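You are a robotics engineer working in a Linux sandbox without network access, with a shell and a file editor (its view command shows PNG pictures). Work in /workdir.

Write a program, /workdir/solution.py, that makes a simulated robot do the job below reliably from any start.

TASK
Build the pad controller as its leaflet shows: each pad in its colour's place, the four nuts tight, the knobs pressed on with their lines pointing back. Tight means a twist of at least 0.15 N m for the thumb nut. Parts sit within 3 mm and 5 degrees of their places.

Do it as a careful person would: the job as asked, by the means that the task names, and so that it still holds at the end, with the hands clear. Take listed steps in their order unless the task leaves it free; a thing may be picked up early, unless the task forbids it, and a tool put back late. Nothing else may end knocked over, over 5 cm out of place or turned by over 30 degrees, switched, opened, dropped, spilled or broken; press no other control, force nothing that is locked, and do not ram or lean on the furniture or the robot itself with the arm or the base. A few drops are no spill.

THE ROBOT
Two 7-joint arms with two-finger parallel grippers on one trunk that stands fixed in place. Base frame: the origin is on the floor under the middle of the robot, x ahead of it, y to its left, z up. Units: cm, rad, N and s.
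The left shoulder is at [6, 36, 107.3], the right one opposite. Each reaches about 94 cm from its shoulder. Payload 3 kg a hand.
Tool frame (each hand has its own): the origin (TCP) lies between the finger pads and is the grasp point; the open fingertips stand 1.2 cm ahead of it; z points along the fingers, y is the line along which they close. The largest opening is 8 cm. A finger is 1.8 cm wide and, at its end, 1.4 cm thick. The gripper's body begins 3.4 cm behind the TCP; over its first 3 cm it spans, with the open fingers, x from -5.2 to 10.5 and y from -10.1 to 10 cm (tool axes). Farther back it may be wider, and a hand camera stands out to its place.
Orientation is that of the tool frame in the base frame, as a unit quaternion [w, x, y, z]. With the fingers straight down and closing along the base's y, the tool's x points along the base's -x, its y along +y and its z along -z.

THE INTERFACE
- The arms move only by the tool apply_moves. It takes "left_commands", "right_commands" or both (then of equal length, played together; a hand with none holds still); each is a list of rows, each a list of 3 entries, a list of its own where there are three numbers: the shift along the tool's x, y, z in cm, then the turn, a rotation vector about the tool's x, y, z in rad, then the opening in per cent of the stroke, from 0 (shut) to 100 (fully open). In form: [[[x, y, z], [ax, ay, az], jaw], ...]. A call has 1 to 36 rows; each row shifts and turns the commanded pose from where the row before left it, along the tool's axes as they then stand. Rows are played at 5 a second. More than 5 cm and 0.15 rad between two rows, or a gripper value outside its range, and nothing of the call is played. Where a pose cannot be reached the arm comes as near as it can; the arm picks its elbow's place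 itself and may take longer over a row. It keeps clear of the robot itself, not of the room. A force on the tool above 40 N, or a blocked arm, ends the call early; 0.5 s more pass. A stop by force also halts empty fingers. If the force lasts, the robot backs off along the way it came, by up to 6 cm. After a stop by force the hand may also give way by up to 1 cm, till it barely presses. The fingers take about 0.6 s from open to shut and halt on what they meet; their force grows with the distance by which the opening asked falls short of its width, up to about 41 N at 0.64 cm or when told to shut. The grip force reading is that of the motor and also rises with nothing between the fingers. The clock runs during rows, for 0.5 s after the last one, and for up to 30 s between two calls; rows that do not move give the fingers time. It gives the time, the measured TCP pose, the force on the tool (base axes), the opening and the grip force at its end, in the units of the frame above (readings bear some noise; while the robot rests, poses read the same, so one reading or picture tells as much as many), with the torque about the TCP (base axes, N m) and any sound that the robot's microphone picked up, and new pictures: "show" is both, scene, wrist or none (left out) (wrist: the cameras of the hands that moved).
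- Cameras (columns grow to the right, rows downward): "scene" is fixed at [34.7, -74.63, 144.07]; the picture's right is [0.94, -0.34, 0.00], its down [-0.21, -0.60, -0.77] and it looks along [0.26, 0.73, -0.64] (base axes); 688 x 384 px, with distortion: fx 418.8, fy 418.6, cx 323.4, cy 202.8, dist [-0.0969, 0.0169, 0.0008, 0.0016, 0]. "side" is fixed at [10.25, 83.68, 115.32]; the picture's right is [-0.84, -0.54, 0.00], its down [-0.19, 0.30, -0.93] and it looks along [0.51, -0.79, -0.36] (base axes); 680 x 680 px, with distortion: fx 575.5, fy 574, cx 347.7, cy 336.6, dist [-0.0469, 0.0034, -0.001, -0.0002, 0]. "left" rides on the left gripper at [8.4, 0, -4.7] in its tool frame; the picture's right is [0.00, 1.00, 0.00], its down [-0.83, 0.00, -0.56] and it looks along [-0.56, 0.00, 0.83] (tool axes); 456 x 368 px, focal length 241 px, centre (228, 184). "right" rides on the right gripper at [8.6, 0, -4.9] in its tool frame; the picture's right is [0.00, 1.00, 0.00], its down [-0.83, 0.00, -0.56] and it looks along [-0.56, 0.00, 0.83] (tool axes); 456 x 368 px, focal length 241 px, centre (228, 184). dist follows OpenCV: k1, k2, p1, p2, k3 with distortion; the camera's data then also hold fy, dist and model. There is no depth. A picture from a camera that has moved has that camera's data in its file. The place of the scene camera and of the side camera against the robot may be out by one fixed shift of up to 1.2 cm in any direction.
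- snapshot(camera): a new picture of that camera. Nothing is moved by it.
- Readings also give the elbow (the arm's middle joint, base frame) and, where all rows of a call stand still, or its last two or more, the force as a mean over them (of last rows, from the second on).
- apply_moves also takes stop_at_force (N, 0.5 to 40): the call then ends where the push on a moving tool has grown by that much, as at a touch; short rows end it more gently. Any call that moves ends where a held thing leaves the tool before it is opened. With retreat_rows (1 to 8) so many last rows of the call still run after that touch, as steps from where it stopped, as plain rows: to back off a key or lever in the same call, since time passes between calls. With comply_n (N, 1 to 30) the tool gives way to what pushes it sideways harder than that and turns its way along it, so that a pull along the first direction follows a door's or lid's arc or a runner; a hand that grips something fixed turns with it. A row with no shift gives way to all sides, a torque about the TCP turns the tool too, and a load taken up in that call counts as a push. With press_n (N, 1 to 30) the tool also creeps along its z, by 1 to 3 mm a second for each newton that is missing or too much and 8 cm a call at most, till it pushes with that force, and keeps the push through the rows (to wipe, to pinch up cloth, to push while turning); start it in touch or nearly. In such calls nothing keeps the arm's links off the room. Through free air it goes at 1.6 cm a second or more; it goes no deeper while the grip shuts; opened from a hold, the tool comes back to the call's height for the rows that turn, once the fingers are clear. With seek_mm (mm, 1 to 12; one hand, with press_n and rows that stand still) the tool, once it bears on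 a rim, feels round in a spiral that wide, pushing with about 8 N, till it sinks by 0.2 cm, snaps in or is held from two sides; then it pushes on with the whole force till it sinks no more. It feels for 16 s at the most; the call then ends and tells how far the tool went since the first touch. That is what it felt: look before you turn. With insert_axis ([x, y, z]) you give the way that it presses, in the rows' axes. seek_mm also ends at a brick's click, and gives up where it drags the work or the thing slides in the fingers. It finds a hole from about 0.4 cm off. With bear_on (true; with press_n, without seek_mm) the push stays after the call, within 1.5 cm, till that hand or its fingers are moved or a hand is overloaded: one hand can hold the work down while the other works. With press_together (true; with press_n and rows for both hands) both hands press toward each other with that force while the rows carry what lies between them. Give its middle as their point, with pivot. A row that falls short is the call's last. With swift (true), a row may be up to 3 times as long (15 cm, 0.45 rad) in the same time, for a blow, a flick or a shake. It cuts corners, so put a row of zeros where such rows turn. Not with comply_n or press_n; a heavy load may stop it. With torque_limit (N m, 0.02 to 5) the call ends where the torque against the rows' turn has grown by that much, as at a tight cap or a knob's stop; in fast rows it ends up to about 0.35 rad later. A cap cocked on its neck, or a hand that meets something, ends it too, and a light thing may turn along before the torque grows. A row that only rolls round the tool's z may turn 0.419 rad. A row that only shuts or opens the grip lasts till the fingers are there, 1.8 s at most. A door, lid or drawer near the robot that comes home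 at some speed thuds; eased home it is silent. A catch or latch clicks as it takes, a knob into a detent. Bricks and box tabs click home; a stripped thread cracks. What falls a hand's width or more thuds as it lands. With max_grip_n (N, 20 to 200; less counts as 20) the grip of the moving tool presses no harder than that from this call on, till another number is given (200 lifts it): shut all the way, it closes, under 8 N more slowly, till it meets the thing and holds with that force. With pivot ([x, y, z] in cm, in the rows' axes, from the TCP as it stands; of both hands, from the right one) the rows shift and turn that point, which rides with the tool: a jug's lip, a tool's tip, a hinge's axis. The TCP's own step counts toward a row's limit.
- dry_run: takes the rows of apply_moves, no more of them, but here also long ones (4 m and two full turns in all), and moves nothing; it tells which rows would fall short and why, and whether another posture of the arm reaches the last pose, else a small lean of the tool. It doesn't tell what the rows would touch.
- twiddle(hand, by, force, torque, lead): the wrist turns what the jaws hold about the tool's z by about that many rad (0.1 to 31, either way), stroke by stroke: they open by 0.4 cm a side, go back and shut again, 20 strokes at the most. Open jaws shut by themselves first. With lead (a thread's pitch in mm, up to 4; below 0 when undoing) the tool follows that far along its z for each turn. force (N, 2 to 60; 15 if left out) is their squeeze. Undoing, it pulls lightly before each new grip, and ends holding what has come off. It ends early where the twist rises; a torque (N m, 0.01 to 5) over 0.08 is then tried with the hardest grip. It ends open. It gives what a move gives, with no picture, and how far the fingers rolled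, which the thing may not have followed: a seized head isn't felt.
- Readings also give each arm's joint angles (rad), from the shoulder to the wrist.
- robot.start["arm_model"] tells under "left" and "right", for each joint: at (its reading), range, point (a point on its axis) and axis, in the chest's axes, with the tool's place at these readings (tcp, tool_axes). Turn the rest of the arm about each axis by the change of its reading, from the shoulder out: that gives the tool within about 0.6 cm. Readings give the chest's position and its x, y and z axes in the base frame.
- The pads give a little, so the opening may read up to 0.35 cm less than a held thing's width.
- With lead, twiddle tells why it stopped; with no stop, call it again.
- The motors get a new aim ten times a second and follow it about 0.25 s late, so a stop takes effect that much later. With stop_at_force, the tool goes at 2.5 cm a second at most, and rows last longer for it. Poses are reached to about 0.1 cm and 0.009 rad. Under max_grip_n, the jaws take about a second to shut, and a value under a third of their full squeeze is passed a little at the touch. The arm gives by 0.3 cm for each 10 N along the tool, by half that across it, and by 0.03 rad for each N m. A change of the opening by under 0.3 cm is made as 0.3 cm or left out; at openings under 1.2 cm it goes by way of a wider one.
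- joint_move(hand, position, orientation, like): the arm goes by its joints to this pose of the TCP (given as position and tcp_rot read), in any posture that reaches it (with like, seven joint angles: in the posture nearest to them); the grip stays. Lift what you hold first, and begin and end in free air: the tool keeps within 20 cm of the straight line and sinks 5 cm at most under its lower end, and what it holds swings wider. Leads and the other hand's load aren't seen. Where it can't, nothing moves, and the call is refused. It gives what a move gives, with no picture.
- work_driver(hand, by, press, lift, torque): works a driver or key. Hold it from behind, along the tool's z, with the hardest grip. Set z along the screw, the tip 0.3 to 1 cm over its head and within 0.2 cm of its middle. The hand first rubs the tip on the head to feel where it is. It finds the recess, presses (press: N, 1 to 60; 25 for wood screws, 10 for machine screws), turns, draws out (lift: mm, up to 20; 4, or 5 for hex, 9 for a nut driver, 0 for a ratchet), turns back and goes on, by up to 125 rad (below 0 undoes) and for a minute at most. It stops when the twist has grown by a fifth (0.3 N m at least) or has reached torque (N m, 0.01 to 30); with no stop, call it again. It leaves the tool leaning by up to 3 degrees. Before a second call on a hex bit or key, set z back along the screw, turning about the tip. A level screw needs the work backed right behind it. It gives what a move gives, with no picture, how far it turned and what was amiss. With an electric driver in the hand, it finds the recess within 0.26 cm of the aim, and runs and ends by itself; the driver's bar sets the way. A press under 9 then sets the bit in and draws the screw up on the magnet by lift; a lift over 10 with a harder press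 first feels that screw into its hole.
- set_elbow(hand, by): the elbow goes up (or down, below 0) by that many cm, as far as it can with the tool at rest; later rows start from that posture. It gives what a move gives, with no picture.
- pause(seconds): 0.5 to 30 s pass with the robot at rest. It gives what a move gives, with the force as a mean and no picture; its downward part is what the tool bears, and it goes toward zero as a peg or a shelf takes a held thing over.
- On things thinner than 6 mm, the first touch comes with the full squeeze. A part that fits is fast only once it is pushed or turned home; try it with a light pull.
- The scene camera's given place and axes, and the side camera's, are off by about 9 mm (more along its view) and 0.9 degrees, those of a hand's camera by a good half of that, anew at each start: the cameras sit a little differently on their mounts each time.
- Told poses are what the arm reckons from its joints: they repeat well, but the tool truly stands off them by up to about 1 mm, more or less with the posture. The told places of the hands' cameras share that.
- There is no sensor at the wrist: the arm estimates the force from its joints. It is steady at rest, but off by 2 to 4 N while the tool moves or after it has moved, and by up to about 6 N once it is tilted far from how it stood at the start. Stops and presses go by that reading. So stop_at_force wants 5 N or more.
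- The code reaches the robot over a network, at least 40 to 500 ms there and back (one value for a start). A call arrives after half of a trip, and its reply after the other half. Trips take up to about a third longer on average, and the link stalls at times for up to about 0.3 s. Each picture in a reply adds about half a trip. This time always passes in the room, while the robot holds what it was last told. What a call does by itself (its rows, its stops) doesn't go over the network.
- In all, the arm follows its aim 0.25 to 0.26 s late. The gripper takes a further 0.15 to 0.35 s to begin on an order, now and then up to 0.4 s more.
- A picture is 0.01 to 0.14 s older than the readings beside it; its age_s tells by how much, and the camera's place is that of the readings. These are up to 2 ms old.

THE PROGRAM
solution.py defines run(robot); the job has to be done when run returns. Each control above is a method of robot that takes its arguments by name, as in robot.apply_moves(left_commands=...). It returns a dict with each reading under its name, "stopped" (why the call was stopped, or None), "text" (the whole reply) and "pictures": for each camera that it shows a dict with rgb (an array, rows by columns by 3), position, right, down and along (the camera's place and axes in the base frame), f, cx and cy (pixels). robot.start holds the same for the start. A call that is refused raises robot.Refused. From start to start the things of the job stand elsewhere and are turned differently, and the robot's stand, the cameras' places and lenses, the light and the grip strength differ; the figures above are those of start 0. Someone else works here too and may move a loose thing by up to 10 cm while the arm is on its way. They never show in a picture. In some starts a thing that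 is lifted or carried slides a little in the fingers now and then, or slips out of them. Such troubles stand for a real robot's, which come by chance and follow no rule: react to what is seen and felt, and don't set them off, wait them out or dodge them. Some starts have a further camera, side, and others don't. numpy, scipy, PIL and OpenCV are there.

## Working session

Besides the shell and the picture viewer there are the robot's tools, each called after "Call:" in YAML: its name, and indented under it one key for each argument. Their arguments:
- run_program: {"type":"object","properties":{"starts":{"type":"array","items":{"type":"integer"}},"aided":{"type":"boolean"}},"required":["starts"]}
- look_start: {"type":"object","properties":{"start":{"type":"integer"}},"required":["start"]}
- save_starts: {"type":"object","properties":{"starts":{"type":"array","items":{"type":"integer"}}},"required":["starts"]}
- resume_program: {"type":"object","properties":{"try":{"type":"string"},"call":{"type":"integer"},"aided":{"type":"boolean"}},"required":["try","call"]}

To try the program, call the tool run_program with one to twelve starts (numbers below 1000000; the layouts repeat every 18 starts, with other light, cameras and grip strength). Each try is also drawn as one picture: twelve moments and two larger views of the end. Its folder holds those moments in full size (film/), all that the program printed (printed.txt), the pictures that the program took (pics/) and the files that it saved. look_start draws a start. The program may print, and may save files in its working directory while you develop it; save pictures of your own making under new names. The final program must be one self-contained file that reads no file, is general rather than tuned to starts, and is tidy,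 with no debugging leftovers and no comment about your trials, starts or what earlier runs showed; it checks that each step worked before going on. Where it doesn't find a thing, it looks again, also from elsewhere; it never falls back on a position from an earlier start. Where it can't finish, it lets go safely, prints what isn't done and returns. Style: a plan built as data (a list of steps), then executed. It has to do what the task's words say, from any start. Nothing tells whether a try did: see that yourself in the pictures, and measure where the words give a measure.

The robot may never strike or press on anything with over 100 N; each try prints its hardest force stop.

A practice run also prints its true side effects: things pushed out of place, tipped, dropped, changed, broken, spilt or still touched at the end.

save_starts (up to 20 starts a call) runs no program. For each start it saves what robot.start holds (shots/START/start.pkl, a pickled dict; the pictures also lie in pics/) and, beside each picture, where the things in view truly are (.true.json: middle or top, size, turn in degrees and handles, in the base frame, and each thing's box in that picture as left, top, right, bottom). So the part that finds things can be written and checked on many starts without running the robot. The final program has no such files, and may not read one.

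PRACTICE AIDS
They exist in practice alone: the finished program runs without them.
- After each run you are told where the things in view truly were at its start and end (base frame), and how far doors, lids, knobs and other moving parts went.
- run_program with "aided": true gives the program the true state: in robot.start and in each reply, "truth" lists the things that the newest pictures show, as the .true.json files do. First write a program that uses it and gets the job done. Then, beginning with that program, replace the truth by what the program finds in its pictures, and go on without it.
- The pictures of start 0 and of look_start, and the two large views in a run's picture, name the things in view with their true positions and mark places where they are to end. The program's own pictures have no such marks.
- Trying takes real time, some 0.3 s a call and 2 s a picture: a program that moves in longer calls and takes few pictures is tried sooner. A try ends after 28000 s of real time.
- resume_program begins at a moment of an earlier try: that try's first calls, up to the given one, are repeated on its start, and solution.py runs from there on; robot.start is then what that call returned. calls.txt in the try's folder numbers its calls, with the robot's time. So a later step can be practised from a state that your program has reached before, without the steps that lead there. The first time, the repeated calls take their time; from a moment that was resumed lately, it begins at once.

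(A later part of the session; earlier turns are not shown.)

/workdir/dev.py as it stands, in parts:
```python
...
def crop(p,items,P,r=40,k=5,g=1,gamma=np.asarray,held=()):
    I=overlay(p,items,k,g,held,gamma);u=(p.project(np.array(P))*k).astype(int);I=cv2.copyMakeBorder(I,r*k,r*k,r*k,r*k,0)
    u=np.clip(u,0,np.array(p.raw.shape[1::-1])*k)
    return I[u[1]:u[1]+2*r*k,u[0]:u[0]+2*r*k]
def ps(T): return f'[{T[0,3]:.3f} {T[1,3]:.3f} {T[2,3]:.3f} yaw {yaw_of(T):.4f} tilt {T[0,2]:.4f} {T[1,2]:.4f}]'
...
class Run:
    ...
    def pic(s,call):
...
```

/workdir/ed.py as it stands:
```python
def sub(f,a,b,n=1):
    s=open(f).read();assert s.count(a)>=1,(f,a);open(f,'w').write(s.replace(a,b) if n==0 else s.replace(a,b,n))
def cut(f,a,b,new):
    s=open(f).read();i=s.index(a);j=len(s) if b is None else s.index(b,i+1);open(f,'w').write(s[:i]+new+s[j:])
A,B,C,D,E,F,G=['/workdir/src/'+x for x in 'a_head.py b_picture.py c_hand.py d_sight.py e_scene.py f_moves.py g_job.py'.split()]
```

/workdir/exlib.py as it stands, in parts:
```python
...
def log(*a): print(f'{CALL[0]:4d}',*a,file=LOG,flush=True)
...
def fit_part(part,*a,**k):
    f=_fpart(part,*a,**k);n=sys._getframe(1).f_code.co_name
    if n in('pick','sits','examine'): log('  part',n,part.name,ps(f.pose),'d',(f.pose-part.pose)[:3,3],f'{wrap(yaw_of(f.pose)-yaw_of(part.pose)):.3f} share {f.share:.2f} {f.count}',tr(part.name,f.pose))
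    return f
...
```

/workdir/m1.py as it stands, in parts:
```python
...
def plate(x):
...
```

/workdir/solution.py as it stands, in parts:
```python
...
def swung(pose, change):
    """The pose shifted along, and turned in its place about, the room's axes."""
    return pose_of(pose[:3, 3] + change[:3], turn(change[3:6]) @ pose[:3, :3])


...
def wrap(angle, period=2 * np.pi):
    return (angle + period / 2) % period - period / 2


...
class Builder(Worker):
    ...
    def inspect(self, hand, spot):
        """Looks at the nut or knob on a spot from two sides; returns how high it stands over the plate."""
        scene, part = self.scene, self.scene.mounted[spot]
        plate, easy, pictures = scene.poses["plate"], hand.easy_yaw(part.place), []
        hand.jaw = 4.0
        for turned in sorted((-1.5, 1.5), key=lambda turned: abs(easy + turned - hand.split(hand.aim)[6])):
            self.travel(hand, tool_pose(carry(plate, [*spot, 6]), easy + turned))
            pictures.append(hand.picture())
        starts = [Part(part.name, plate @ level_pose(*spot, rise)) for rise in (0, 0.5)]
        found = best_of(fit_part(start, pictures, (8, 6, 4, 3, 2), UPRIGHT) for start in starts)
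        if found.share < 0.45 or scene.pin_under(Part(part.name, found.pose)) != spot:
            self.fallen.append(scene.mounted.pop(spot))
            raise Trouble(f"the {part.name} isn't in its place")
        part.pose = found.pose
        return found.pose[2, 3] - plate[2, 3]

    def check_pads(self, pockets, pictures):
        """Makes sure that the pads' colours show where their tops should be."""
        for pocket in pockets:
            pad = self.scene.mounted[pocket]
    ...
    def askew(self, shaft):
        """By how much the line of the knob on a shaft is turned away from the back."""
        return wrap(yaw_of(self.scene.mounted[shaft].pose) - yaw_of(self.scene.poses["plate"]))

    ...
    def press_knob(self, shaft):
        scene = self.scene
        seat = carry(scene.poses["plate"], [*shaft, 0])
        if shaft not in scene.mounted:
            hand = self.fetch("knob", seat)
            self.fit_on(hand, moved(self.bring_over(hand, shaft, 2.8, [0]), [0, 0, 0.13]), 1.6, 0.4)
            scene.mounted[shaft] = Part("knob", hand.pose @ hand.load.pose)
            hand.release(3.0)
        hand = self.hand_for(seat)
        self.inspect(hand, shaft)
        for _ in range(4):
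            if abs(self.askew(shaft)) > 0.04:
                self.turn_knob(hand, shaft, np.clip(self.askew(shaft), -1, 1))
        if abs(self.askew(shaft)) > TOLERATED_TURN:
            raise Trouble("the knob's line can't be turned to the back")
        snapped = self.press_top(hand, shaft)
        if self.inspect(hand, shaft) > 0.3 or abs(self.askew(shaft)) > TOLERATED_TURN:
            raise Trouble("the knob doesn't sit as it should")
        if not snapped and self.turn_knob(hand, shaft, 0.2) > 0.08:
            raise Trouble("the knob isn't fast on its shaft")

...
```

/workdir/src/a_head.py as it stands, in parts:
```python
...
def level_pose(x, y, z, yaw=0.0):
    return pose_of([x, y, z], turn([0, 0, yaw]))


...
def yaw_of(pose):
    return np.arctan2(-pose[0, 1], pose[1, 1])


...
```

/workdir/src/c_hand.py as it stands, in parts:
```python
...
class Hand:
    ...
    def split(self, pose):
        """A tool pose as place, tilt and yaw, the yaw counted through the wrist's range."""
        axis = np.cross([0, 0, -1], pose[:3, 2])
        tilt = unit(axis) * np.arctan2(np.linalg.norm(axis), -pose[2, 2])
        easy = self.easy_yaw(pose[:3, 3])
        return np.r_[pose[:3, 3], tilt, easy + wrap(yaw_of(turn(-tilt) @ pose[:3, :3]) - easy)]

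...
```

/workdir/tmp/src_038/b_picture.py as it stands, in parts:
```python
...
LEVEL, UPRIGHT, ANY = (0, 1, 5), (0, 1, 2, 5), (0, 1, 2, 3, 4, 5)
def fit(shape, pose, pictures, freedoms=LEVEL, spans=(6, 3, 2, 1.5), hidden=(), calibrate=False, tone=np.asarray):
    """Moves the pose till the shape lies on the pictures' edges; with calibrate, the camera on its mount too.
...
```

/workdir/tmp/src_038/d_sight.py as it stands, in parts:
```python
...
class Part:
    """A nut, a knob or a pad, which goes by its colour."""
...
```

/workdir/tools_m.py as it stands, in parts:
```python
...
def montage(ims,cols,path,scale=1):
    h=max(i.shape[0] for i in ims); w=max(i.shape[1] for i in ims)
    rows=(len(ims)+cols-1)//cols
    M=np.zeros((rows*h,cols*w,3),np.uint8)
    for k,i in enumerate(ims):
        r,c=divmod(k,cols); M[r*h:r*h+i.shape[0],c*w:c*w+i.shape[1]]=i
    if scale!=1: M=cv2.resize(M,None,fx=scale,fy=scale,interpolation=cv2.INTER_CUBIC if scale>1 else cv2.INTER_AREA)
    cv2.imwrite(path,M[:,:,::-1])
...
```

Call:
run_program:
  starts: [104,110,7]
  aided: true

```text
start 104: the program ran to its end; ended at 854 s after 396 calls; force stops 0; side effects: none; picture: runs/042_start104/film.png
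truly, at the start (base frame, cm): pad circuit board middle [62.5, 23.0, 77.3], turned 0.0 degrees; face plate middle [62.0, -27.0, 76.1], turned 176.0 degrees; yellow drum pad middle [47.0, 7.3, 74.7], turned 8.0 degrees; purple drum pad middle [45.1, 26.2, 74.7], turned -111.0 degrees; purple drum pad middle [51.5, -14.1, 74.7], turned 144.0 degrees; blue drum pad middle [47.3, -0.9, 74.7], turned 68.0 degrees; red drum pad middle [43.4, -12.6, 74.7], turned 140.0 degrees; yellow drum pad middle [56.9, -5.0, 74.7], turned -2.0 degrees; red drum pad middle [50.4, -7.6, 74.7], turned -16.0 degrees; blue drum pad middle [54.3, 6.4, 74.7], turned 48.0 degrees; thumb nut middle [54.4, -44.2, 74.7], turned 120.0 degrees; thumb nut middle [44.6, -29.3, 74.7], turned 168.0 degrees; thumb nut middle [60.7, -39.7, 74.7], turned -177.0 degrees; thumb nut middle [88.3, -21.6, 74.7], turned 134.0 degrees; black knob middle [51.7, 36.5, 74.9], turned 66.0 degrees; black knob middle [61.4, 36.2, 74.9], turned -134.0 degrees
truly, at the end (base frame, cm): pad circuit board middle [66.0, -1.9, 76.9], turned -90.0 degrees; face plate middle [66.0, -1.9, 76.6], turned -89.0 degrees; yellow drum pad middle [47.0, 7.3, 74.7], turned 8.0 degrees; purple drum pad middle [45.1, 26.2, 74.7], turned -111.0 degrees; purple drum pad middle [51.5, -14.1, 74.7], turned 144.0 degrees; blue drum pad middle [47.3, -0.9, 74.7], turned 68.0 degrees; red drum pad middle [43.4, -12.6, 74.7], turned 140.0 degrees; yellow drum pad middle [52.2, 3.5, 74.7], turned 0.0 degrees; red drum pad middle [50.4, -7.6, 74.7], turned -16.0 degrees; blue drum pad middle [46.0, 13.7, 74.7], turned 45.0 degrees; thumb nut middle [54.4, -44.2, 74.7], turned 120.0 degrees; thumb nut middle [44.6, -29.3, 74.7], turned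 168.0 degrees; thumb nut middle [60.7, -39.7, 74.7], turned -177.0 degrees; thumb nut middle [88.3, -21.6, 74.7], turned 134.0 degrees; black knob middle [70.9, -1.9, 77.7], turned -88.0 degrees; black knob middle [70.9, 3.3, 77.7], turned -87.0 degrees
bring the base within reach: the yellow pad isn't as it was seen
The controller is built.
calls 396 pics 83 sim 853.6 real 607 cpu 28

start 110: the program ran to its end; ended at 766 s after 416 calls; force stops 0; side effects: none; picture: runs/042_start110/film.png
truly, at the start (base frame, cm): pad circuit board middle [58.5, 13.7, 77.3], turned 5.0 degrees; face plate middle [58.9, -39.1, 76.1], turned -179.0 degrees; yellow drum pad middle [45.8, -10.5, 74.7], turned -94.0 degrees; purple drum pad middle [40.8, 16.3, 74.7], turned -153.0 degrees; purple drum pad middle [50.4, -22.8, 74.7], turned -6.0 degrees; blue drum pad middle [48.6, -28.4, 74.7], turned -88.0 degrees; red drum pad middle [37.4, -14.7, 74.7], turned -82.0 degrees; yellow drum pad middle [42.0, -0.6, 74.7], turned -35.0 degrees; red drum pad middle [50.1, -3.5, 74.7], turned -66.0 degrees; blue drum pad middle [52.1, -12.6, 74.7], turned 131.0 degrees; thumb nut middle [47.8, -49.8, 74.7], turned -157.0 degrees; thumb nut middle [41.0, -23.9, 74.7], turned 24.0 degrees; thumb nut middle [42.0, -56.2, 74.7], turned -174.0 degrees; thumb nut middle [76.3, -54.7, 74.7], turned 68.0 degrees; black knob middle [44.3, 26.2, 74.9], turned -70.0 degrees; black knob middle [49.7, 27.7, 74.9], turned -108.0 degrees
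truly, at the end (base frame, cm): pad circuit board middle [59.0, -12.0, 76.9], turned -90.0 degrees; face plate middle [59.0, -12.0, 76.6], turned -90.0 degrees; yellow drum pad middle [45.8, -10.5, 74.7], turned -94.0 degrees; purple drum pad middle [40.8, 16.3, 74.7], turned -153.0 degrees; purple drum pad middle [44.8, -19.0, 74.7], turned 1.0 degrees; blue drum pad middle [42.5, -29.3, 74.7], turned -89.0 degrees; red drum pad middle [37.4, -14.7, 74.7], turned -82.0 degrees; yellow drum pad middle [42.0, -0.6, 74.7], turned -35.0 degrees; red drum pad middle [41.8, 6.7, 74.7], turned -60.0 degrees; blue drum pad middle [40.3, -6.7, 74.7], turned 136.0 degrees; thumb nut middle [47.8, -49.8, 74.7], turned -157.0 degrees; thumb nut middle [41.0, -23.9, 74.7], turned 24.0 degrees; thumb nut middle [42.0, -56.2, 74.7], turned -174.0 degrees; thumb nut middle [76.3, -54.7, 74.7], turned 68.0 degrees; black knob middle [63.9, -17.2, 77.7], turned -90.0 degrees; black knob middle [63.9, -12.0, 77.7], turned -90.0 degrees
The controller is built.
calls 416 pics 76 sim 766.4 real 558 cpu 25

start 7: the program ran to its end; ended at 817 s after 435 calls; force stops 0; side effects: none; picture: runs/042_start7/film.png
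truly, at the start (base frame, cm): pad circuit board middle [74.7, 27.6, 77.3], turned -1.0 degrees; face plate middle [75.9, -23.6, 76.1], turned 178.0 degrees; yellow drum pad middle [53.2, -12.4, 74.7], turned 95.0 degrees; purple drum pad middle [53.7, 21.5, 74.7], turned 86.0 degrees; purple drum pad middle [65.7, -7.8, 74.7], turned -87.0 degrees; blue drum pad middle [66.4, 5.8, 74.7], turned 83.0 degrees; red drum pad middle [58.6, 3.9, 74.7], turned -53.0 degrees; yellow drum pad middle [56.3, 32.8, 74.7], turned 137.0 degrees; red drum pad middle [55.7, 12.7, 74.7], turned 155.0 degrees; blue drum pad middle [62.7, 16.0, 74.7], turned -68.0 degrees; thumb nut middle [57.0, -29.1, 74.7], turned 59.0 degrees; thumb nut middle [57.9, -17.4, 74.7], turned -75.0 degrees; thumb nut middle [77.8, -41.5, 74.7], turned -115.0 degrees; thumb nut middle [68.6, -35.7, 74.7], turned -148.0 degrees; black knob middle [64.8, 39.9, 74.9], turned -33.0 degrees; black knob middle [82.1, 41.2, 74.9], turned -155.0 degrees
truly, at the end (base frame, cm): pad circuit board middle [69.4, 3.0, 76.9], turned -90.0 degrees; face plate middle [69.4, 2.9, 76.6], turned -91.0 degrees; yellow drum pad middle [53.2, -12.4, 74.7], turned 95.0 degrees; purple drum pad middle [53.7, 21.5, 74.7], turned 86.0 degrees; purple drum pad middle [55.5, -5.8, 74.7], turned -90.0 degrees; blue drum pad middle [54.8, 0.0, 74.7], turned 135.0 degrees; red drum pad middle [54.2, 7.0, 74.7], turned -76.0 degrees; yellow drum pad middle [56.3, 32.8, 74.7], turned 137.0 degrees; red drum pad middle [55.7, 12.7, 74.7], turned 155.0 degrees; blue drum pad middle [57.9, 26.5, 74.7], turned -75.0 degrees; thumb nut middle [57.0, -29.1, 74.7], turned 59.0 degrees; thumb nut middle [57.9, -17.4, 74.7], turned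 -75.0 degrees; thumb nut middle [77.8, -41.5, 74.7], turned -115.0 degrees; thumb nut middle [68.6, -35.7, 74.7], turned -148.0 degrees; black knob middle [74.3, 2.9, 77.7], turned -92.0 degrees; black knob middle [74.3, -2.3, 77.7], turned -90.0 degrees
The controller is built.
calls 435 pics 85 sim 817.1 real 591 cpu 32
```

```bash
cd /workdir && for r in 104 110 7; do echo == $r; grep -E "inspect knob|== knob|!!|heard" runs/042_start$r/log.txt | awk '$1>170' | cut -c1-90 | head -20; done
```

```text
== 104
 195 == knob 438.9
 223   inspect knob 0.253 [70.906 3.413 76.953 y-1.625 t0.000 0.000] askew -4.0 true [70.9
 234   inspect knob 0.243 [70.898 3.424 76.943 y-1.536 t0.000 0.000] askew 1.1 true [70.9 
 245   TEXT heard: snap
 253   inspect knob 0.131 [70.928 3.370 76.831 y-1.552 t0.000 0.000] askew 0.2 true [70.9 
 264   inspect knob 0.124 [70.897 3.364 76.824 y-1.546 t0.000 0.000] askew 0.6 true [70.9 
 264 == knob 573.8
 288   inspect knob 0.248 [70.977 -1.779 76.948 y-1.572 t0.000 0.000] askew -0.9 true [71.
 301   TEXT heard: snap
 309   inspect knob 0.114 [70.974 -1.807 76.814 y-1.498 t0.000 0.000] askew 3.3 true [71. 
 320   inspect knob 0.112 [70.970 -1.843 76.812 y-1.571 t0.000 0.000] askew -0.9 true [70.
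 320 == knob 680.2
 367   inspect knob 0.162 [71.062 -7.038 76.862 y-1.565 t0.000 0.000] askew -0.5 true [71.
 376   TEXT heard: snap
 384   inspect knob 0.042 [71.044 -7.050 76.742 y-1.565 t0.000 0.000] askew -0.5 true [71.
 395   inspect knob 0.067 [70.993 -7.065 76.767 y-1.559 t0.000 0.000] askew -0.2 true [70.
== 110
 218 == knob 413.3
 267   inspect knob 0.232 [63.882 -6.843 76.932 y-1.579 t0.000 0.000] askew -0.3 true [49.
 278   TEXT heard: snap
 286   inspect knob 0.139 [63.851 -6.848 76.839 y-1.572 t0.000 0.000] askew 0.1 true [49.7
 297   inspect knob 0.119 [63.862 -6.840 76.819 y-1.571 t0.000 0.000] askew 0.2 true [49.7
 297 == knob 552.8
 324   inspect knob 0.250 [63.940 -12.067 76.950 y-1.576 t0.000 0.000] askew -0.1 true [ 6
 335   TEXT heard: snap
 343   inspect knob 0.118 [63.941 -12.067 76.818 y-1.562 t0.000 0.000] askew 0.7 true [ 64
 354   inspect knob 0.118 [63.905 -12.039 76.818 y-1.571 t0.000 0.000] askew 0.2 true [ 63
 354 == knob 650.1
 382   inspect knob 0.176 [64.014 -17.157 76.876 y-1.565 t0.000 0.000] askew 0.3 true [ 64
 396   TEXT heard: snap
 404   inspect knob 0.042 [63.992 -17.140 76.742 y-1.560 t0.000 0.000] askew 0.6 true [ 64
 415   inspect knob 0.044 [63.946 -17.142 76.744 y-1.568 t0.000 0.000] askew 0.2 true [ 63
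== 7
 232 == knob 453.0
 257   inspect knob 0.204 [74.392 8.074 76.904 y-1.615 t0.000 0.000] askew -2.3 true [64.8
 274   TEXT heard: snap
 282   inspect knob 0.104 [74.383 8.073 76.804 y-1.581 t0.000 0.000] askew -0.3 true [64.8
 293   inspect knob 0.104 [74.315 8.094 76.804 y-1.576 t0.000 0.000] askew -0.0 true [64.8
 293 == knob 559.0
 321   inspect knob 0.218 [74.369 2.901 76.918 y-1.614 t0.000 0.000] askew -2.2 true [74.4
 335   TEXT heard: snap
 343   inspect knob 0.107 [74.330 2.897 76.807 y-1.618 t0.000 0.000] askew -2.5 true [74.3
 354   inspect knob 0.128 [74.288 2.909 76.828 y-1.623 t0.000 0.000] askew -2.7 true [74.3
 354 == knob 664.0
 400   inspect knob 0.167 [74.361 -2.190 76.867 y-1.568 t0.000 0.000] askew 0.8 true [74.4
 415   TEXT heard: snap
 423   inspect knob 0.040 [74.336 -2.225 76.740 y-1.574 t0.000 0.000] askew 0.5 true [74.3
 434   inspect knob 0.089 [74.289 -2.201 76.789 y-1.577 t0.000 0.000] askew 0.3 true [74.3
```

```bash
cd /workdir && sed -n 296,306p src/b_picture.py && sed -n 125,150p src/d_sight.py && sed -n 80,100p dev.py && grep -E "inspect knob" runs/042_start104/log.txt | cut -c1-140 && grep -E "pic .* inspect" runs/042_start104/log.txt | cut -c1-100 | head -12
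```

```text
Looks = namedtuple("Looks", "tone mix top foot")  # of a small part; top and foot: the edges on those faces
LOOKS = {
    "nut": Looks(softened, (0, 2, -2.4),
                 [circle((0, 0), 0.255, 1.48, 12, -BRIGHT), circle((0, 0), 0.985, 1.48, 24, BRIGHT, -1)],
                 [circle((0, 0), 0.255, 0, 12, BRIGHT), circle((0, 0), 0.985, 0.4, 24, -BRIGHT, -1)]),
    "knob": Looks(softened, -BRIGHT, [line((0.095, 0.2, 1.84), (0.095, 0.95, 1.84), 6, BRIGHT),
                                      line((-0.095, 0.95, 1.84), (-0.095, 0.2, 1.84), 6, BRIGHT)], []),
    "red": Looks(softened, (2, -2.8, 0), [], []), "yellow": Looks(softened, (-0.8, 2, -1.25), [], []),
    "blue": Looks(dimmed, (-1.8, 0, 2), [], []), "purple": Looks(dimmed, (0, -1.9, 2), [], []),
}

def lined_up(pose, pictures):
    """A knob's pose, turned about its axis to suit the white line on its top."""
    spins, radii = around(120)[:, None], np.linspace(0.3, 0.85, 8)
    points = carry(pose, np.stack([-radii * np.sin(spins), radii * np.cos(spins), 1.84 + 0 * radii * spins], axis=-1))
    brightness = sum(sample(picture.toned(softened), picture.project(points)).mean(axis=(1, 2))
                     * max(0, carry(inverse(pose), picture.eye[:3, 3])[2]) for picture in pictures)
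    return nudged(pose, [0, 0, 0, 0, 0, spins[brightness.argmax(), 0]])


def fit_part(part, pictures, spans=(6, 4, 3, 2, 1.5), freedoms=LEVEL):
    shape, pose, tone = partial(part_shape, part.name), part.pose, LOOKS[part.name].tone
    if part.name == "knob":
        body = partial(outline, BODIES["knob"], -BRIGHT)
        pose, spans = lined_up(fit(body, pose, pictures, freedoms, spans, tone=tone).pose, pictures), (2, 1.5)
    return fit(shape, pose, pictures, freedoms, spans, tone=tone)


def fit_any_way(part, pictures, masks, ground):
    """Finds how a part lies on or over the ground's height, from pictures that show it from several sides."""
    def merit(found):
        seen = Part(part.name, found.pose)
        sunk = ground - seen.solid()[:, 2].min()
        return found.count * (2 - 1 / max(found.share, 0.1)) + 4 * seen.upright - 300 * max(0, sunk - 0.15)

    spots = part.place + corners(*[np.arange(-3, 3.1, 0.25)] * 3)
        def off(i):
            d=json.load(open(fs[i][:-4]+'.json'));return np.linalg.norm(np.array(d['position'])[:2]-told[:2,3])+30*np.linalg.norm(np.array(d['along'])-told[:3,2])>0.7
        f=fs[next(i for i in range(k,-1,-1) if not off(i))][:-4]
        d=json.load(open(f+'.json'));d['rgb']=np.array(Image.open(f+'.png').convert('RGB'))
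        p=Picture(d,Lens(m['error'].copy(),m['gains'].copy()),m['tool'][:3,3],m['opening']);p.meta=m;p.call=call
        assert abs(p.tool-m['tool']).max()<2e-3,(p.tool,m['tool'])
        return p
    def scene(s,call):
        k=max(c for c in s.snap if c<=call);d=s.snap[k][1];sc=Scene();un=lambda a:np.unpackbits(a)[:sc.bare.size].reshape(sc.bare.shape)>0
        sc.poses=dict(d['poses']);sc.laid=list(d['laid']);sc.mounted={k:Part(*v) for k,v in d['mounted'].items()};sc.loose=[Part(*v) for v in d['loose']];sc.front=d['front'];sc.bare=un(d['bare']);sc.low=un(d['low']) if 'low' in d else d['ceiling']<=7
        return sc
    def show(s,calls,cols=3,scale=1.2,g=1.5,path='/workdir/tmp/m1.png'):
        montage([srgb(s.pic(c),g)[::-1,::-1] for c in calls],cols,path,scale)

def pcrop(p,part,r=28,k=5,g=1.5): return crop(p,[(partial(part_shape,part.name),part.pose)],part.place,r,k,g,LOOKS[part.name].tone)
 223   inspect knob 0.253 [70.906 3.413 76.953 y-1.625 t0.000 0.000] askew -4.0 true [70.9  3.4 77.8] -90.0 tilt 0 [76.9, 78.7]
 234   inspect knob 0.243 [70.898 3.424 76.943 y-1.536 t0.000 0.000] askew 1.1 true [70.9  3.4 77.8] -87.0 tilt 0 [76.9, 78.7]
 253   inspect knob 0.131 [70.928 3.370 76.831 y-1.552 t0.000 0.000] askew 0.2 true [70.9  3.3 77.7] -87.0 tilt 0 [76.8, 78.6]
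 264   inspect knob 0.124 [70.897 3.364 76.824 y-1.546 t0.000 0.000] askew 0.6 true [70.9  3.4 77.7] -87.0 tilt 0 [76.8, 78.6]
 288   inspect knob 0.248 [70.977 -1.779 76.948 y-1.572 t0.000 0.000] askew -0.9 true [71.  -1.8 77.8] -87.0 tilt 0 [76.9, 78.7]
 309   inspect knob 0.114 [70.974 -1.807 76.814 y-1.498 t0.000 0.000] askew 3.3 true [71.  -1.8 77.7] -88.0 tilt 0 [76.8, 78.6]
 320   inspect knob 0.112 [70.970 -1.843 76.812 y-1.571 t0.000 0.000] askew -0.9 true [70.9 -1.9 77.7] -88.0 tilt 0 [76.8, 78.6]
 367   inspect knob 0.162 [71.062 -7.038 76.862 y-1.565 t0.000 0.000] askew -0.5 true [71.  -1.8 77.7] -88.0 tilt 0 [76.8, 78.6]
 384   inspect knob 0.042 [71.044 -7.050 76.742 y-1.565 t0.000 0.000] askew -0.5 true [71.  -1.8 77.7] -88.0 tilt 0 [76.8, 78.6]
 395   inspect knob 0.067 [70.993 -7.065 76.767 y-1.559 t0.000 0.000] askew -0.2 true [70.9 -1.9 77.7] -88.0 tilt 0 [76.8, 78.6]
 221   pic left inspect<inspect [70.840 3.430 82.701 y0.247 t-0.002 0.000]
 223   pic left inspect<inspect [70.930 3.440 82.751 y-2.749 t-0.002 -0.002]
 232   pic left inspect<inspect [70.890 3.460 82.761 y0.248 t0.003 -0.000]
 234   pic left inspect<inspect [70.800 3.480 82.691 y-2.747 t0.004 -0.002]
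 251   pic left inspect<inspect [70.850 3.460 82.661 y-2.748 t0.002 0.002]
 253   pic left inspect<inspect [70.830 3.490 82.711 y0.255 t-0.001 0.005]
 262   pic left inspect<inspect [70.840 3.410 82.701 y0.246 t0.001 0.001]
 264   pic left inspect<inspect [70.890 3.440 82.731 y-2.749 t0.001 0.004]
 286   pic left inspect<inspect [70.950 -1.790 82.691 y0.190 t0.001 0.000]
 288   pic left inspect<inspect [70.910 -1.780 82.721 y-2.809 t0.003 0.001]
 307   pic left inspect<inspect [70.870 -1.760 82.721 y-2.809 t-0.000 -0.001]
 309   pic left inspect<inspect [70.840 -1.760 82.701 y0.189 t0.002 -0.004]
```

```bash
cd /workdir && cat > t30.py <<'EOF'
from dev import *
R=Run('042_start104');ims=[]
for calls,xy in (((221,223),(70.906,3.413,76.95)),((286,288),(70.977,-1.779,76.95)),((307,309),(70.974,-1.807,76.81))):
    P=[R.pic(c) for c in calls]
    f=fit_part(Part('knob',level_pose(*xy,-np.pi/2)),P,(8,6,4,3,2),UPRIGHT);print(ps(f.pose),f.share)
    for p in P:
        part=Part('knob',f.pose);ims.append(crop(p,[(partial(part_shape,'knob'),f.pose)],part.place+[0,0,.4],32,6,1.5,softened))
        print('   single',np.degrees(yaw_of(fit(partial(part_shape,'knob'),f.pose,[p],(5,),(2,1.5),tone=softened).pose)).round(1))
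montage(ims,3,'/workdir/tmp/m1.png',1)
EOF
python t30.py; sed -n 150,290p src/b_picture.py
```

```text
[70.906 3.413 76.953 yaw -1.6249 tilt 0.0000 0.0000] 0.6578947368421053
   single -86.2
   single -93.8
[70.977 -1.779 76.948 yaw -1.5723 tilt 0.0000 0.0000] 0.7192982456140351
   single -84.5
   single -90.7
[70.974 -1.808 76.814 yaw -1.4981 tilt 0.0000 0.0000] 0.7017543859649122
   single -91.1
   single -84.4

def rod(middle, radius, low, high, count, mix):
    ends = (*middle, low), (*middle, high)
    return np.vstack([line(*ends, count, mix, radius=radius), line(*ends[::-1], count, mix, radius=radius)])


def outline(pieces, mix, pose, picture):
    """The edge that convex pieces at this pose have against their background in the picture."""
    shadows = [np.float32(picture.project(carry(pose, piece))) for piece in pieces]
    rows = []
    for piece, shadow in zip(pieces, shadows):
        ring = piece[cv2.convexHull(shadow, clockwise=True, returnPoints=False)[:, 0]]
        steps = np.roll(ring, -1, axis=0) - ring
        ends = np.cumsum(np.linalg.norm(steps, axis=1))
        ways = np.arange(0.1, ends[-1], 0.22)
        sides = np.searchsorted(ends, ways)
        along = unit(steps[sides])
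        points = (ring + steps)[sides] - (ends[sides] - ways)[:, None] * along
        others = [cv2.convexHull(other) for other in shadows if other is not shadow]
        shown = [all(cv2.pointPolygonTest(other, tuple(pixel), False) < 0 for other in others)
                 for pixel in picture.project(carry(pose, points))]
        rows.append(samples(points, along, mix)[shown])
    return np.vstack(rows)


def edge_pixels(shape, pose, picture, eye):
    points, along = carry(pose, shape[:, :3]), shape[:, 3:6] @ pose[:3, :3].T
    points = points + shape[:, 6:7] * unit(np.cross(along, eye[:3, 3] - points))
    return picture.project(points, eye), points, along


Found = namedtuple("Found", "pixels normals seen good")


def search_edges(shape, pose, picture, light, free, span):
    """Looks across each edge sample, span pixels either way, for the nearest strong step."""
    eye = picture.eye
    pixels, points, along = edge_pixels(shape, pose, picture, eye)
    tangents = unit(picture.project(points + 0.01 * along) - pixels)
    normals = np.stack([tangents[:, 1], -tangents[:, 0]], axis=1)
    steps = np.arange(-span - 1, span + 1.01, 0.25)
    spots = pixels[:, None] + steps[:, None] * normals[:, None]
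    profile = sum(sample(light, spots + side * tangents[:, None]) for side in (-0.8, 0, 0.8))
    level = profile.mean(axis=(1, 2)) + 0.01
    profile = np.einsum("nsc,nc->ns", profile, shape[:, 10:])
    rise, steps = profile[:, 4:] - profile[:, :-4], steps[2:-2]
    rise, steps = (rise[:, :-2] + rise[:, 1:-1] + rise[:, 2:]) / 3, steps[1:-1]
    peaks = (rise[:, 1:-1] >= rise[:, :-2]) & (rise[:, 1:-1] > rise[:, 2:])
    best = 1 + np.argmax(peaks * rise[:, 1:-1] * np.exp(-0.4 * (steps[1:-1] / span) ** 2), axis=1)
    rows = np.arange(len(shape))
    before, top, after = (rise[rows, best + k] for k in (-1, 0, 1))
    offset = steps[best] + 0.125 * (before - after) / np.minimum(before - 2 * top + after, -1e-9)
    facing = np.einsum("nc,nc->n", shape[:, 7:10] @ pose[:3, :3].T, eye[:3, 3] - points)
    seen = (sample(free, pixels[:, None])[:, 0] > 0) & (facing <= 0)
    good = seen & peaks[rows, best - 1] & (top > 0.06 * level)
    return Found(pixels + np.clip(offset, -span, span)[:, None] * normals, normals, seen, good)


def hues(light):
    """A picture without its shading."""
    return light / (light.mean(axis=-1, keepdims=True) + 0.002)


def softened(light):
    """A picture in which dark things have edges as clear as bright ones."""
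    return light ** 0.45


def dimmed(light):
    """A picture in which glints count for little."""
    return light ** 0.2


Fit = namedtuple("Fit", "pose share count")  # share: of the edge samples in view, those that lie on an edge
LEVEL, UPRIGHT, ANY = (0, 1, 5), (0, 1, 2, 5), (0, 1, 2, 3, 4, 5)


def fit(shape, pose, pictures, freedoms=LEVEL, spans=(6, 3, 2, 1.5), hidden=(), calibrate=False, tone=np.asarray):
    """Moves the pose till the shape lies on the pictures' edges; with calibrate, the camera on its mount too.

    The shape is a table of edge samples, or a function that gives one for a pose and a picture.
    """
    count = len(freedoms)
    images = [(picture.toned(tone), picture.free(hidden)) for picture in pictures]
    stiffness = np.array([0.2, 0.2, 0.2, 10, 10, 10])[list(freedoms)]
    if calibrate:
        stiffness = np.r_[stiffness, 1, 1, 1, 30, 30, 30]

    def state(values):
        change = np.zeros(6)
        change[list(freedoms)] = values[:count]
        return swung(pose, change), values[count:] if calibrate else 0

    def misses(values):
        place, drift = state(values)
        return np.concatenate([
            ((edge_pixels(edges, place, picture, nudged(picture.told, picture.lens.error + drift))[0] - found.pixels)
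             * found.normals).sum(axis=1)[found.good] for edges, picture, found in zip(shapes, pictures, finds)])

    for span in spans:
        shapes = [shape(pose, picture) if callable(shape) else shape for picture in pictures]
        finds = [search_edges(edges, pose, picture, *image, span)
                 for edges, picture, image in zip(shapes, pictures, images)]
        values = np.zeros(len(stiffness))
        miss = misses(values)
        if len(miss) < 8:
            return Fit(pose, 0.0, 0)
        slopes = np.stack([(misses(1e-4 * row) - miss) / 1e-4 for row in np.eye(len(values))], axis=1)
        for scale in np.geomspace(span, max(0.3, span / 6), 8):
            weighed = slopes / (1 + ((miss + slopes @ values) / scale) ** 2)[:, None]
            values = -np.linalg.solve(weighed.T @ slopes + np.diag(stiffness ** 2), weighed.T @ miss)
        hits = int((abs(misses(values)) < 0.9).sum())
        pose, drift = state(values)
        pictures[0].lens.error = pictures[0].lens.error + drift
    return Fit(pose, hits / sum(found.seen.sum() for found in finds), hits)


def best_of(fits):
    return max(fits, key=lambda found: found.count)


def board_shape():
    edges = [square((0, 0), SHEET, 0, 16, GREEN, 1), square((0, -2.2), (9.22, 4.82), GRID_HEIGHT, 12, BRIGHT, 1)]
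    edges += [square(pocket, (1.78, 1.78), GRID_HEIGHT, 6, -BRIGHT, -1) for pocket in POCKETS]
    return np.vstack(edges + [circle(stud, 0.4, 0, 12, -GREEN, -1) for stud in STUDS])


def plate_shape():
    edges = [square((0, 0), SHEET, 0, 36, BRIGHT, 1)]
    edges += [square(pocket, (1.575, 1.575), 0, 6, -BLUE, -1) for pocket in POCKETS]
    edges += [circle(shaft, 0.4, 0, 12, -BRIGHT, -1) for shaft in SHAFTS]
    return np.vstack(edges + [circle(stud, 0.275, 0, 8, -BRIGHT, -1) for stud in STUDS])


def slab_shape():
    rims = [(a, b, z, wall) for a, b in (((-10, -6), (10, -6)), ((12.6, -5), (12.6, 5)))
            for z, wall in ((0, 1), (-0.6 if a[1] == b[1] else 1.05, -1))]
    return np.vstack([line((k * a[0], k * a[1], z), (k * b[0], k * b[1], z), 14, -WARM, wall)
                      for a, b, z, wall in rims for k in (-1, 1)])
```

View /workdir/tmp/m1.png

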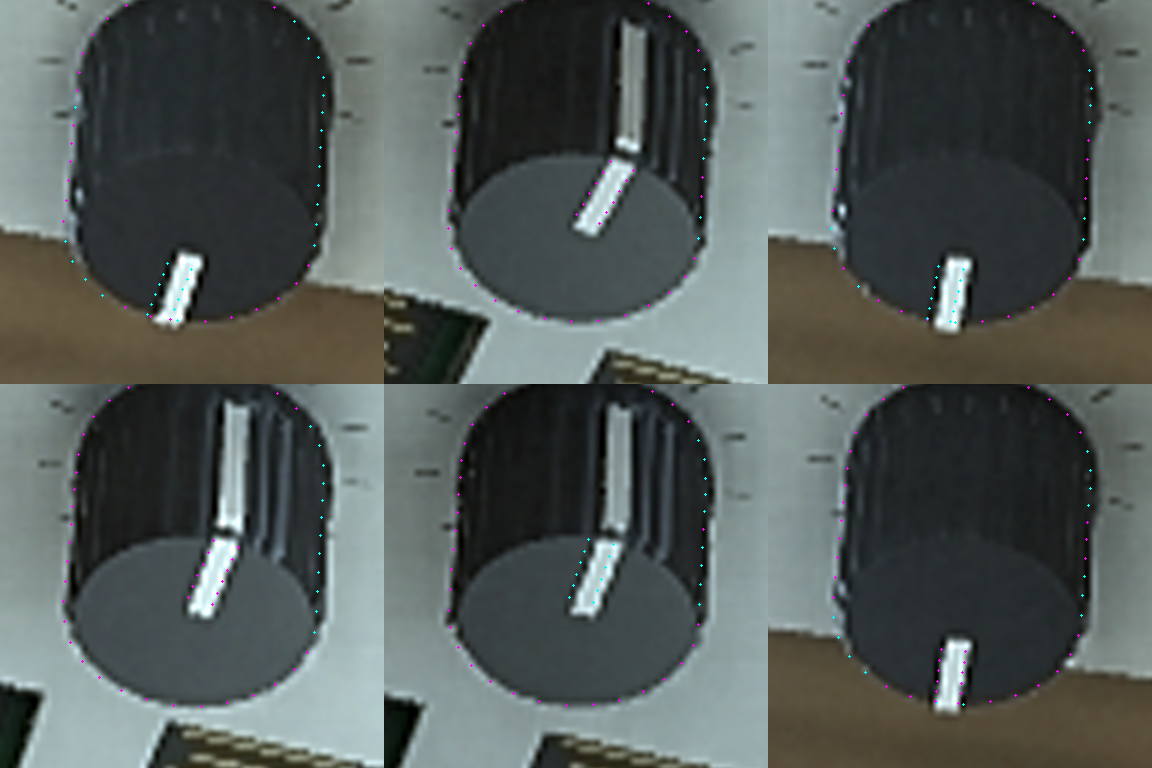

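```bash
cd /workdir && cat > t31.py <<'EOF'
from dev import *
import re
from multiprocessing import Pool
def job(name):
    R=Run(name);out=[];last=[]
    for l in open(R.dir+'/log.txt'):
        if 'pic ' in l and 'inspect<' in l: last.append(int(l.split()[0]))
        m=re.match(r'\s*(\d+)\s+inspect knob \S+ \[(\S+) (\S+) (\S+) y(\S+) .*true \[\s*(\S+)\s+(\S+)\s+\S+\s*\] (\S+) tilt',l)
        if m:
            x,y,z,yaw,tx,ty,tyaw=map(float,m.groups()[1:])
            if np.hypot(x-tx,y-ty)>.5: continue
            try: P=[R.pic(c) for c in last[-2:]]
            except Exception as e: continue
            part=Part('knob',level_pose(x,y,z,yaw))
            s=[np.degrees(yaw_of(fit_part(part,[p],(3,2)).pose))-tyaw for p in P]
            out.append((np.degrees(yaw)-tyaw,np.mean(s),*s))
    return name,np.array(out)
if __name__=='__main__':
    names=[os.path.basename(d) for d in sorted(glob.glob('runs/04[012]_*')+glob.glob('runs/039_*'))]
    res=Pool(4).map(job,names)
    for n,o in res:
        if len(o): print(n,len(o),'joint',o[:,0].mean().round(1),o[:,0].std().round(1),'mean of singles',o[:,1].mean().round(1),o[:,1].std().round(1),'singles',o[:,2:].std().round(1))
    A=np.vstack([o for n,o in res if len(o)]);print(len(A),np.sqrt((A**2).mean(0)),abs(A).max(0))
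EOF
python t31.py
```

```text
039_start103 3 joint -0.2 0.2 mean of singles -0.0 0.3 singles 0.6
039_start104 3 joint -0.8 0.4 mean of singles -0.7 0.4 singles 0.9
039_start110 4 joint 0.1 0.3 mean of singles 0.1 0.3 singles 0.7
040_start103 26 joint -0.3 0.2 mean of singles -0.3 0.1 singles 0.6
040_start104 14 joint -0.1 0.3 mean of singles 0.3 0.4 singles 1.2
040_start110 27 joint -0.0 0.2 mean of singles -0.2 0.3 singles 0.7
041_start104 6 joint -0.4 0.5 mean of singles -0.3 0.3 singles 0.9
042_start104 7 joint -1.5 1.7 mean of singles -0.4 0.3 singles 0.7
042_start110 6 joint 0.1 0.4 mean of singles -0.1 0.5 singles 0.7
042_start7 6 joint -0.4 0.4 mean of singles -0.2 0.2 singles 1.1
102 [0.696 0.406 0.793 0.885] [3.106 1.247 2.017 2.301]
```

```bash
cd /workdir && cat > e2.py <<'EOF'
from ed import *
sub(G,'''        part.pose = found.pose
        return found.pose[2, 3] - plate[2, 3]
''','''        part.pose = found.pose
        if part.name == "knob":  # the line's way is best taken from each picture by itself
            turns = [wrap(yaw_of(fit_part(part, [picture], (3, 2)).pose) - yaw_of(part.pose)) for picture in pictures]
            part.pose = swung(part.pose, np.r_[0, 0, 0, 0, 0, np.mean(turns)])
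        return found.pose[2, 3] - plate[2, 3]
''')
sub(G,'if abs(self.askew(shaft)) > 0.04:','if abs(self.askew(shaft)) > 0.03:')
EOF
python e2.py && rm e2.py && cat src/[a-y]_*.py > solution.py && python -m py_compile solution.py && (python -m pyflakes solution.py 2>&1 | head); awk 'length>120' solution.py | wc -l; wc -l solution.py; grep -n "open(\|pickle\|truth\|print(" solution.py | cut -c1-140; cp solution.py tmp/final_043.py; rm -rf tmp/src_043; cp -r src tmp/src_043; md5sum solution.py
```

```text
python3.13: No module named pyflakes
0
1831 solution.py
1827:            print(f"{step.title}: {trouble}")
1831:    print("Not done: " + "; ".join(step.title for step in pending) if pending else "The controller is built.")
e43b4f3a21bda577735ee9f6622b0f91  solution.py
```

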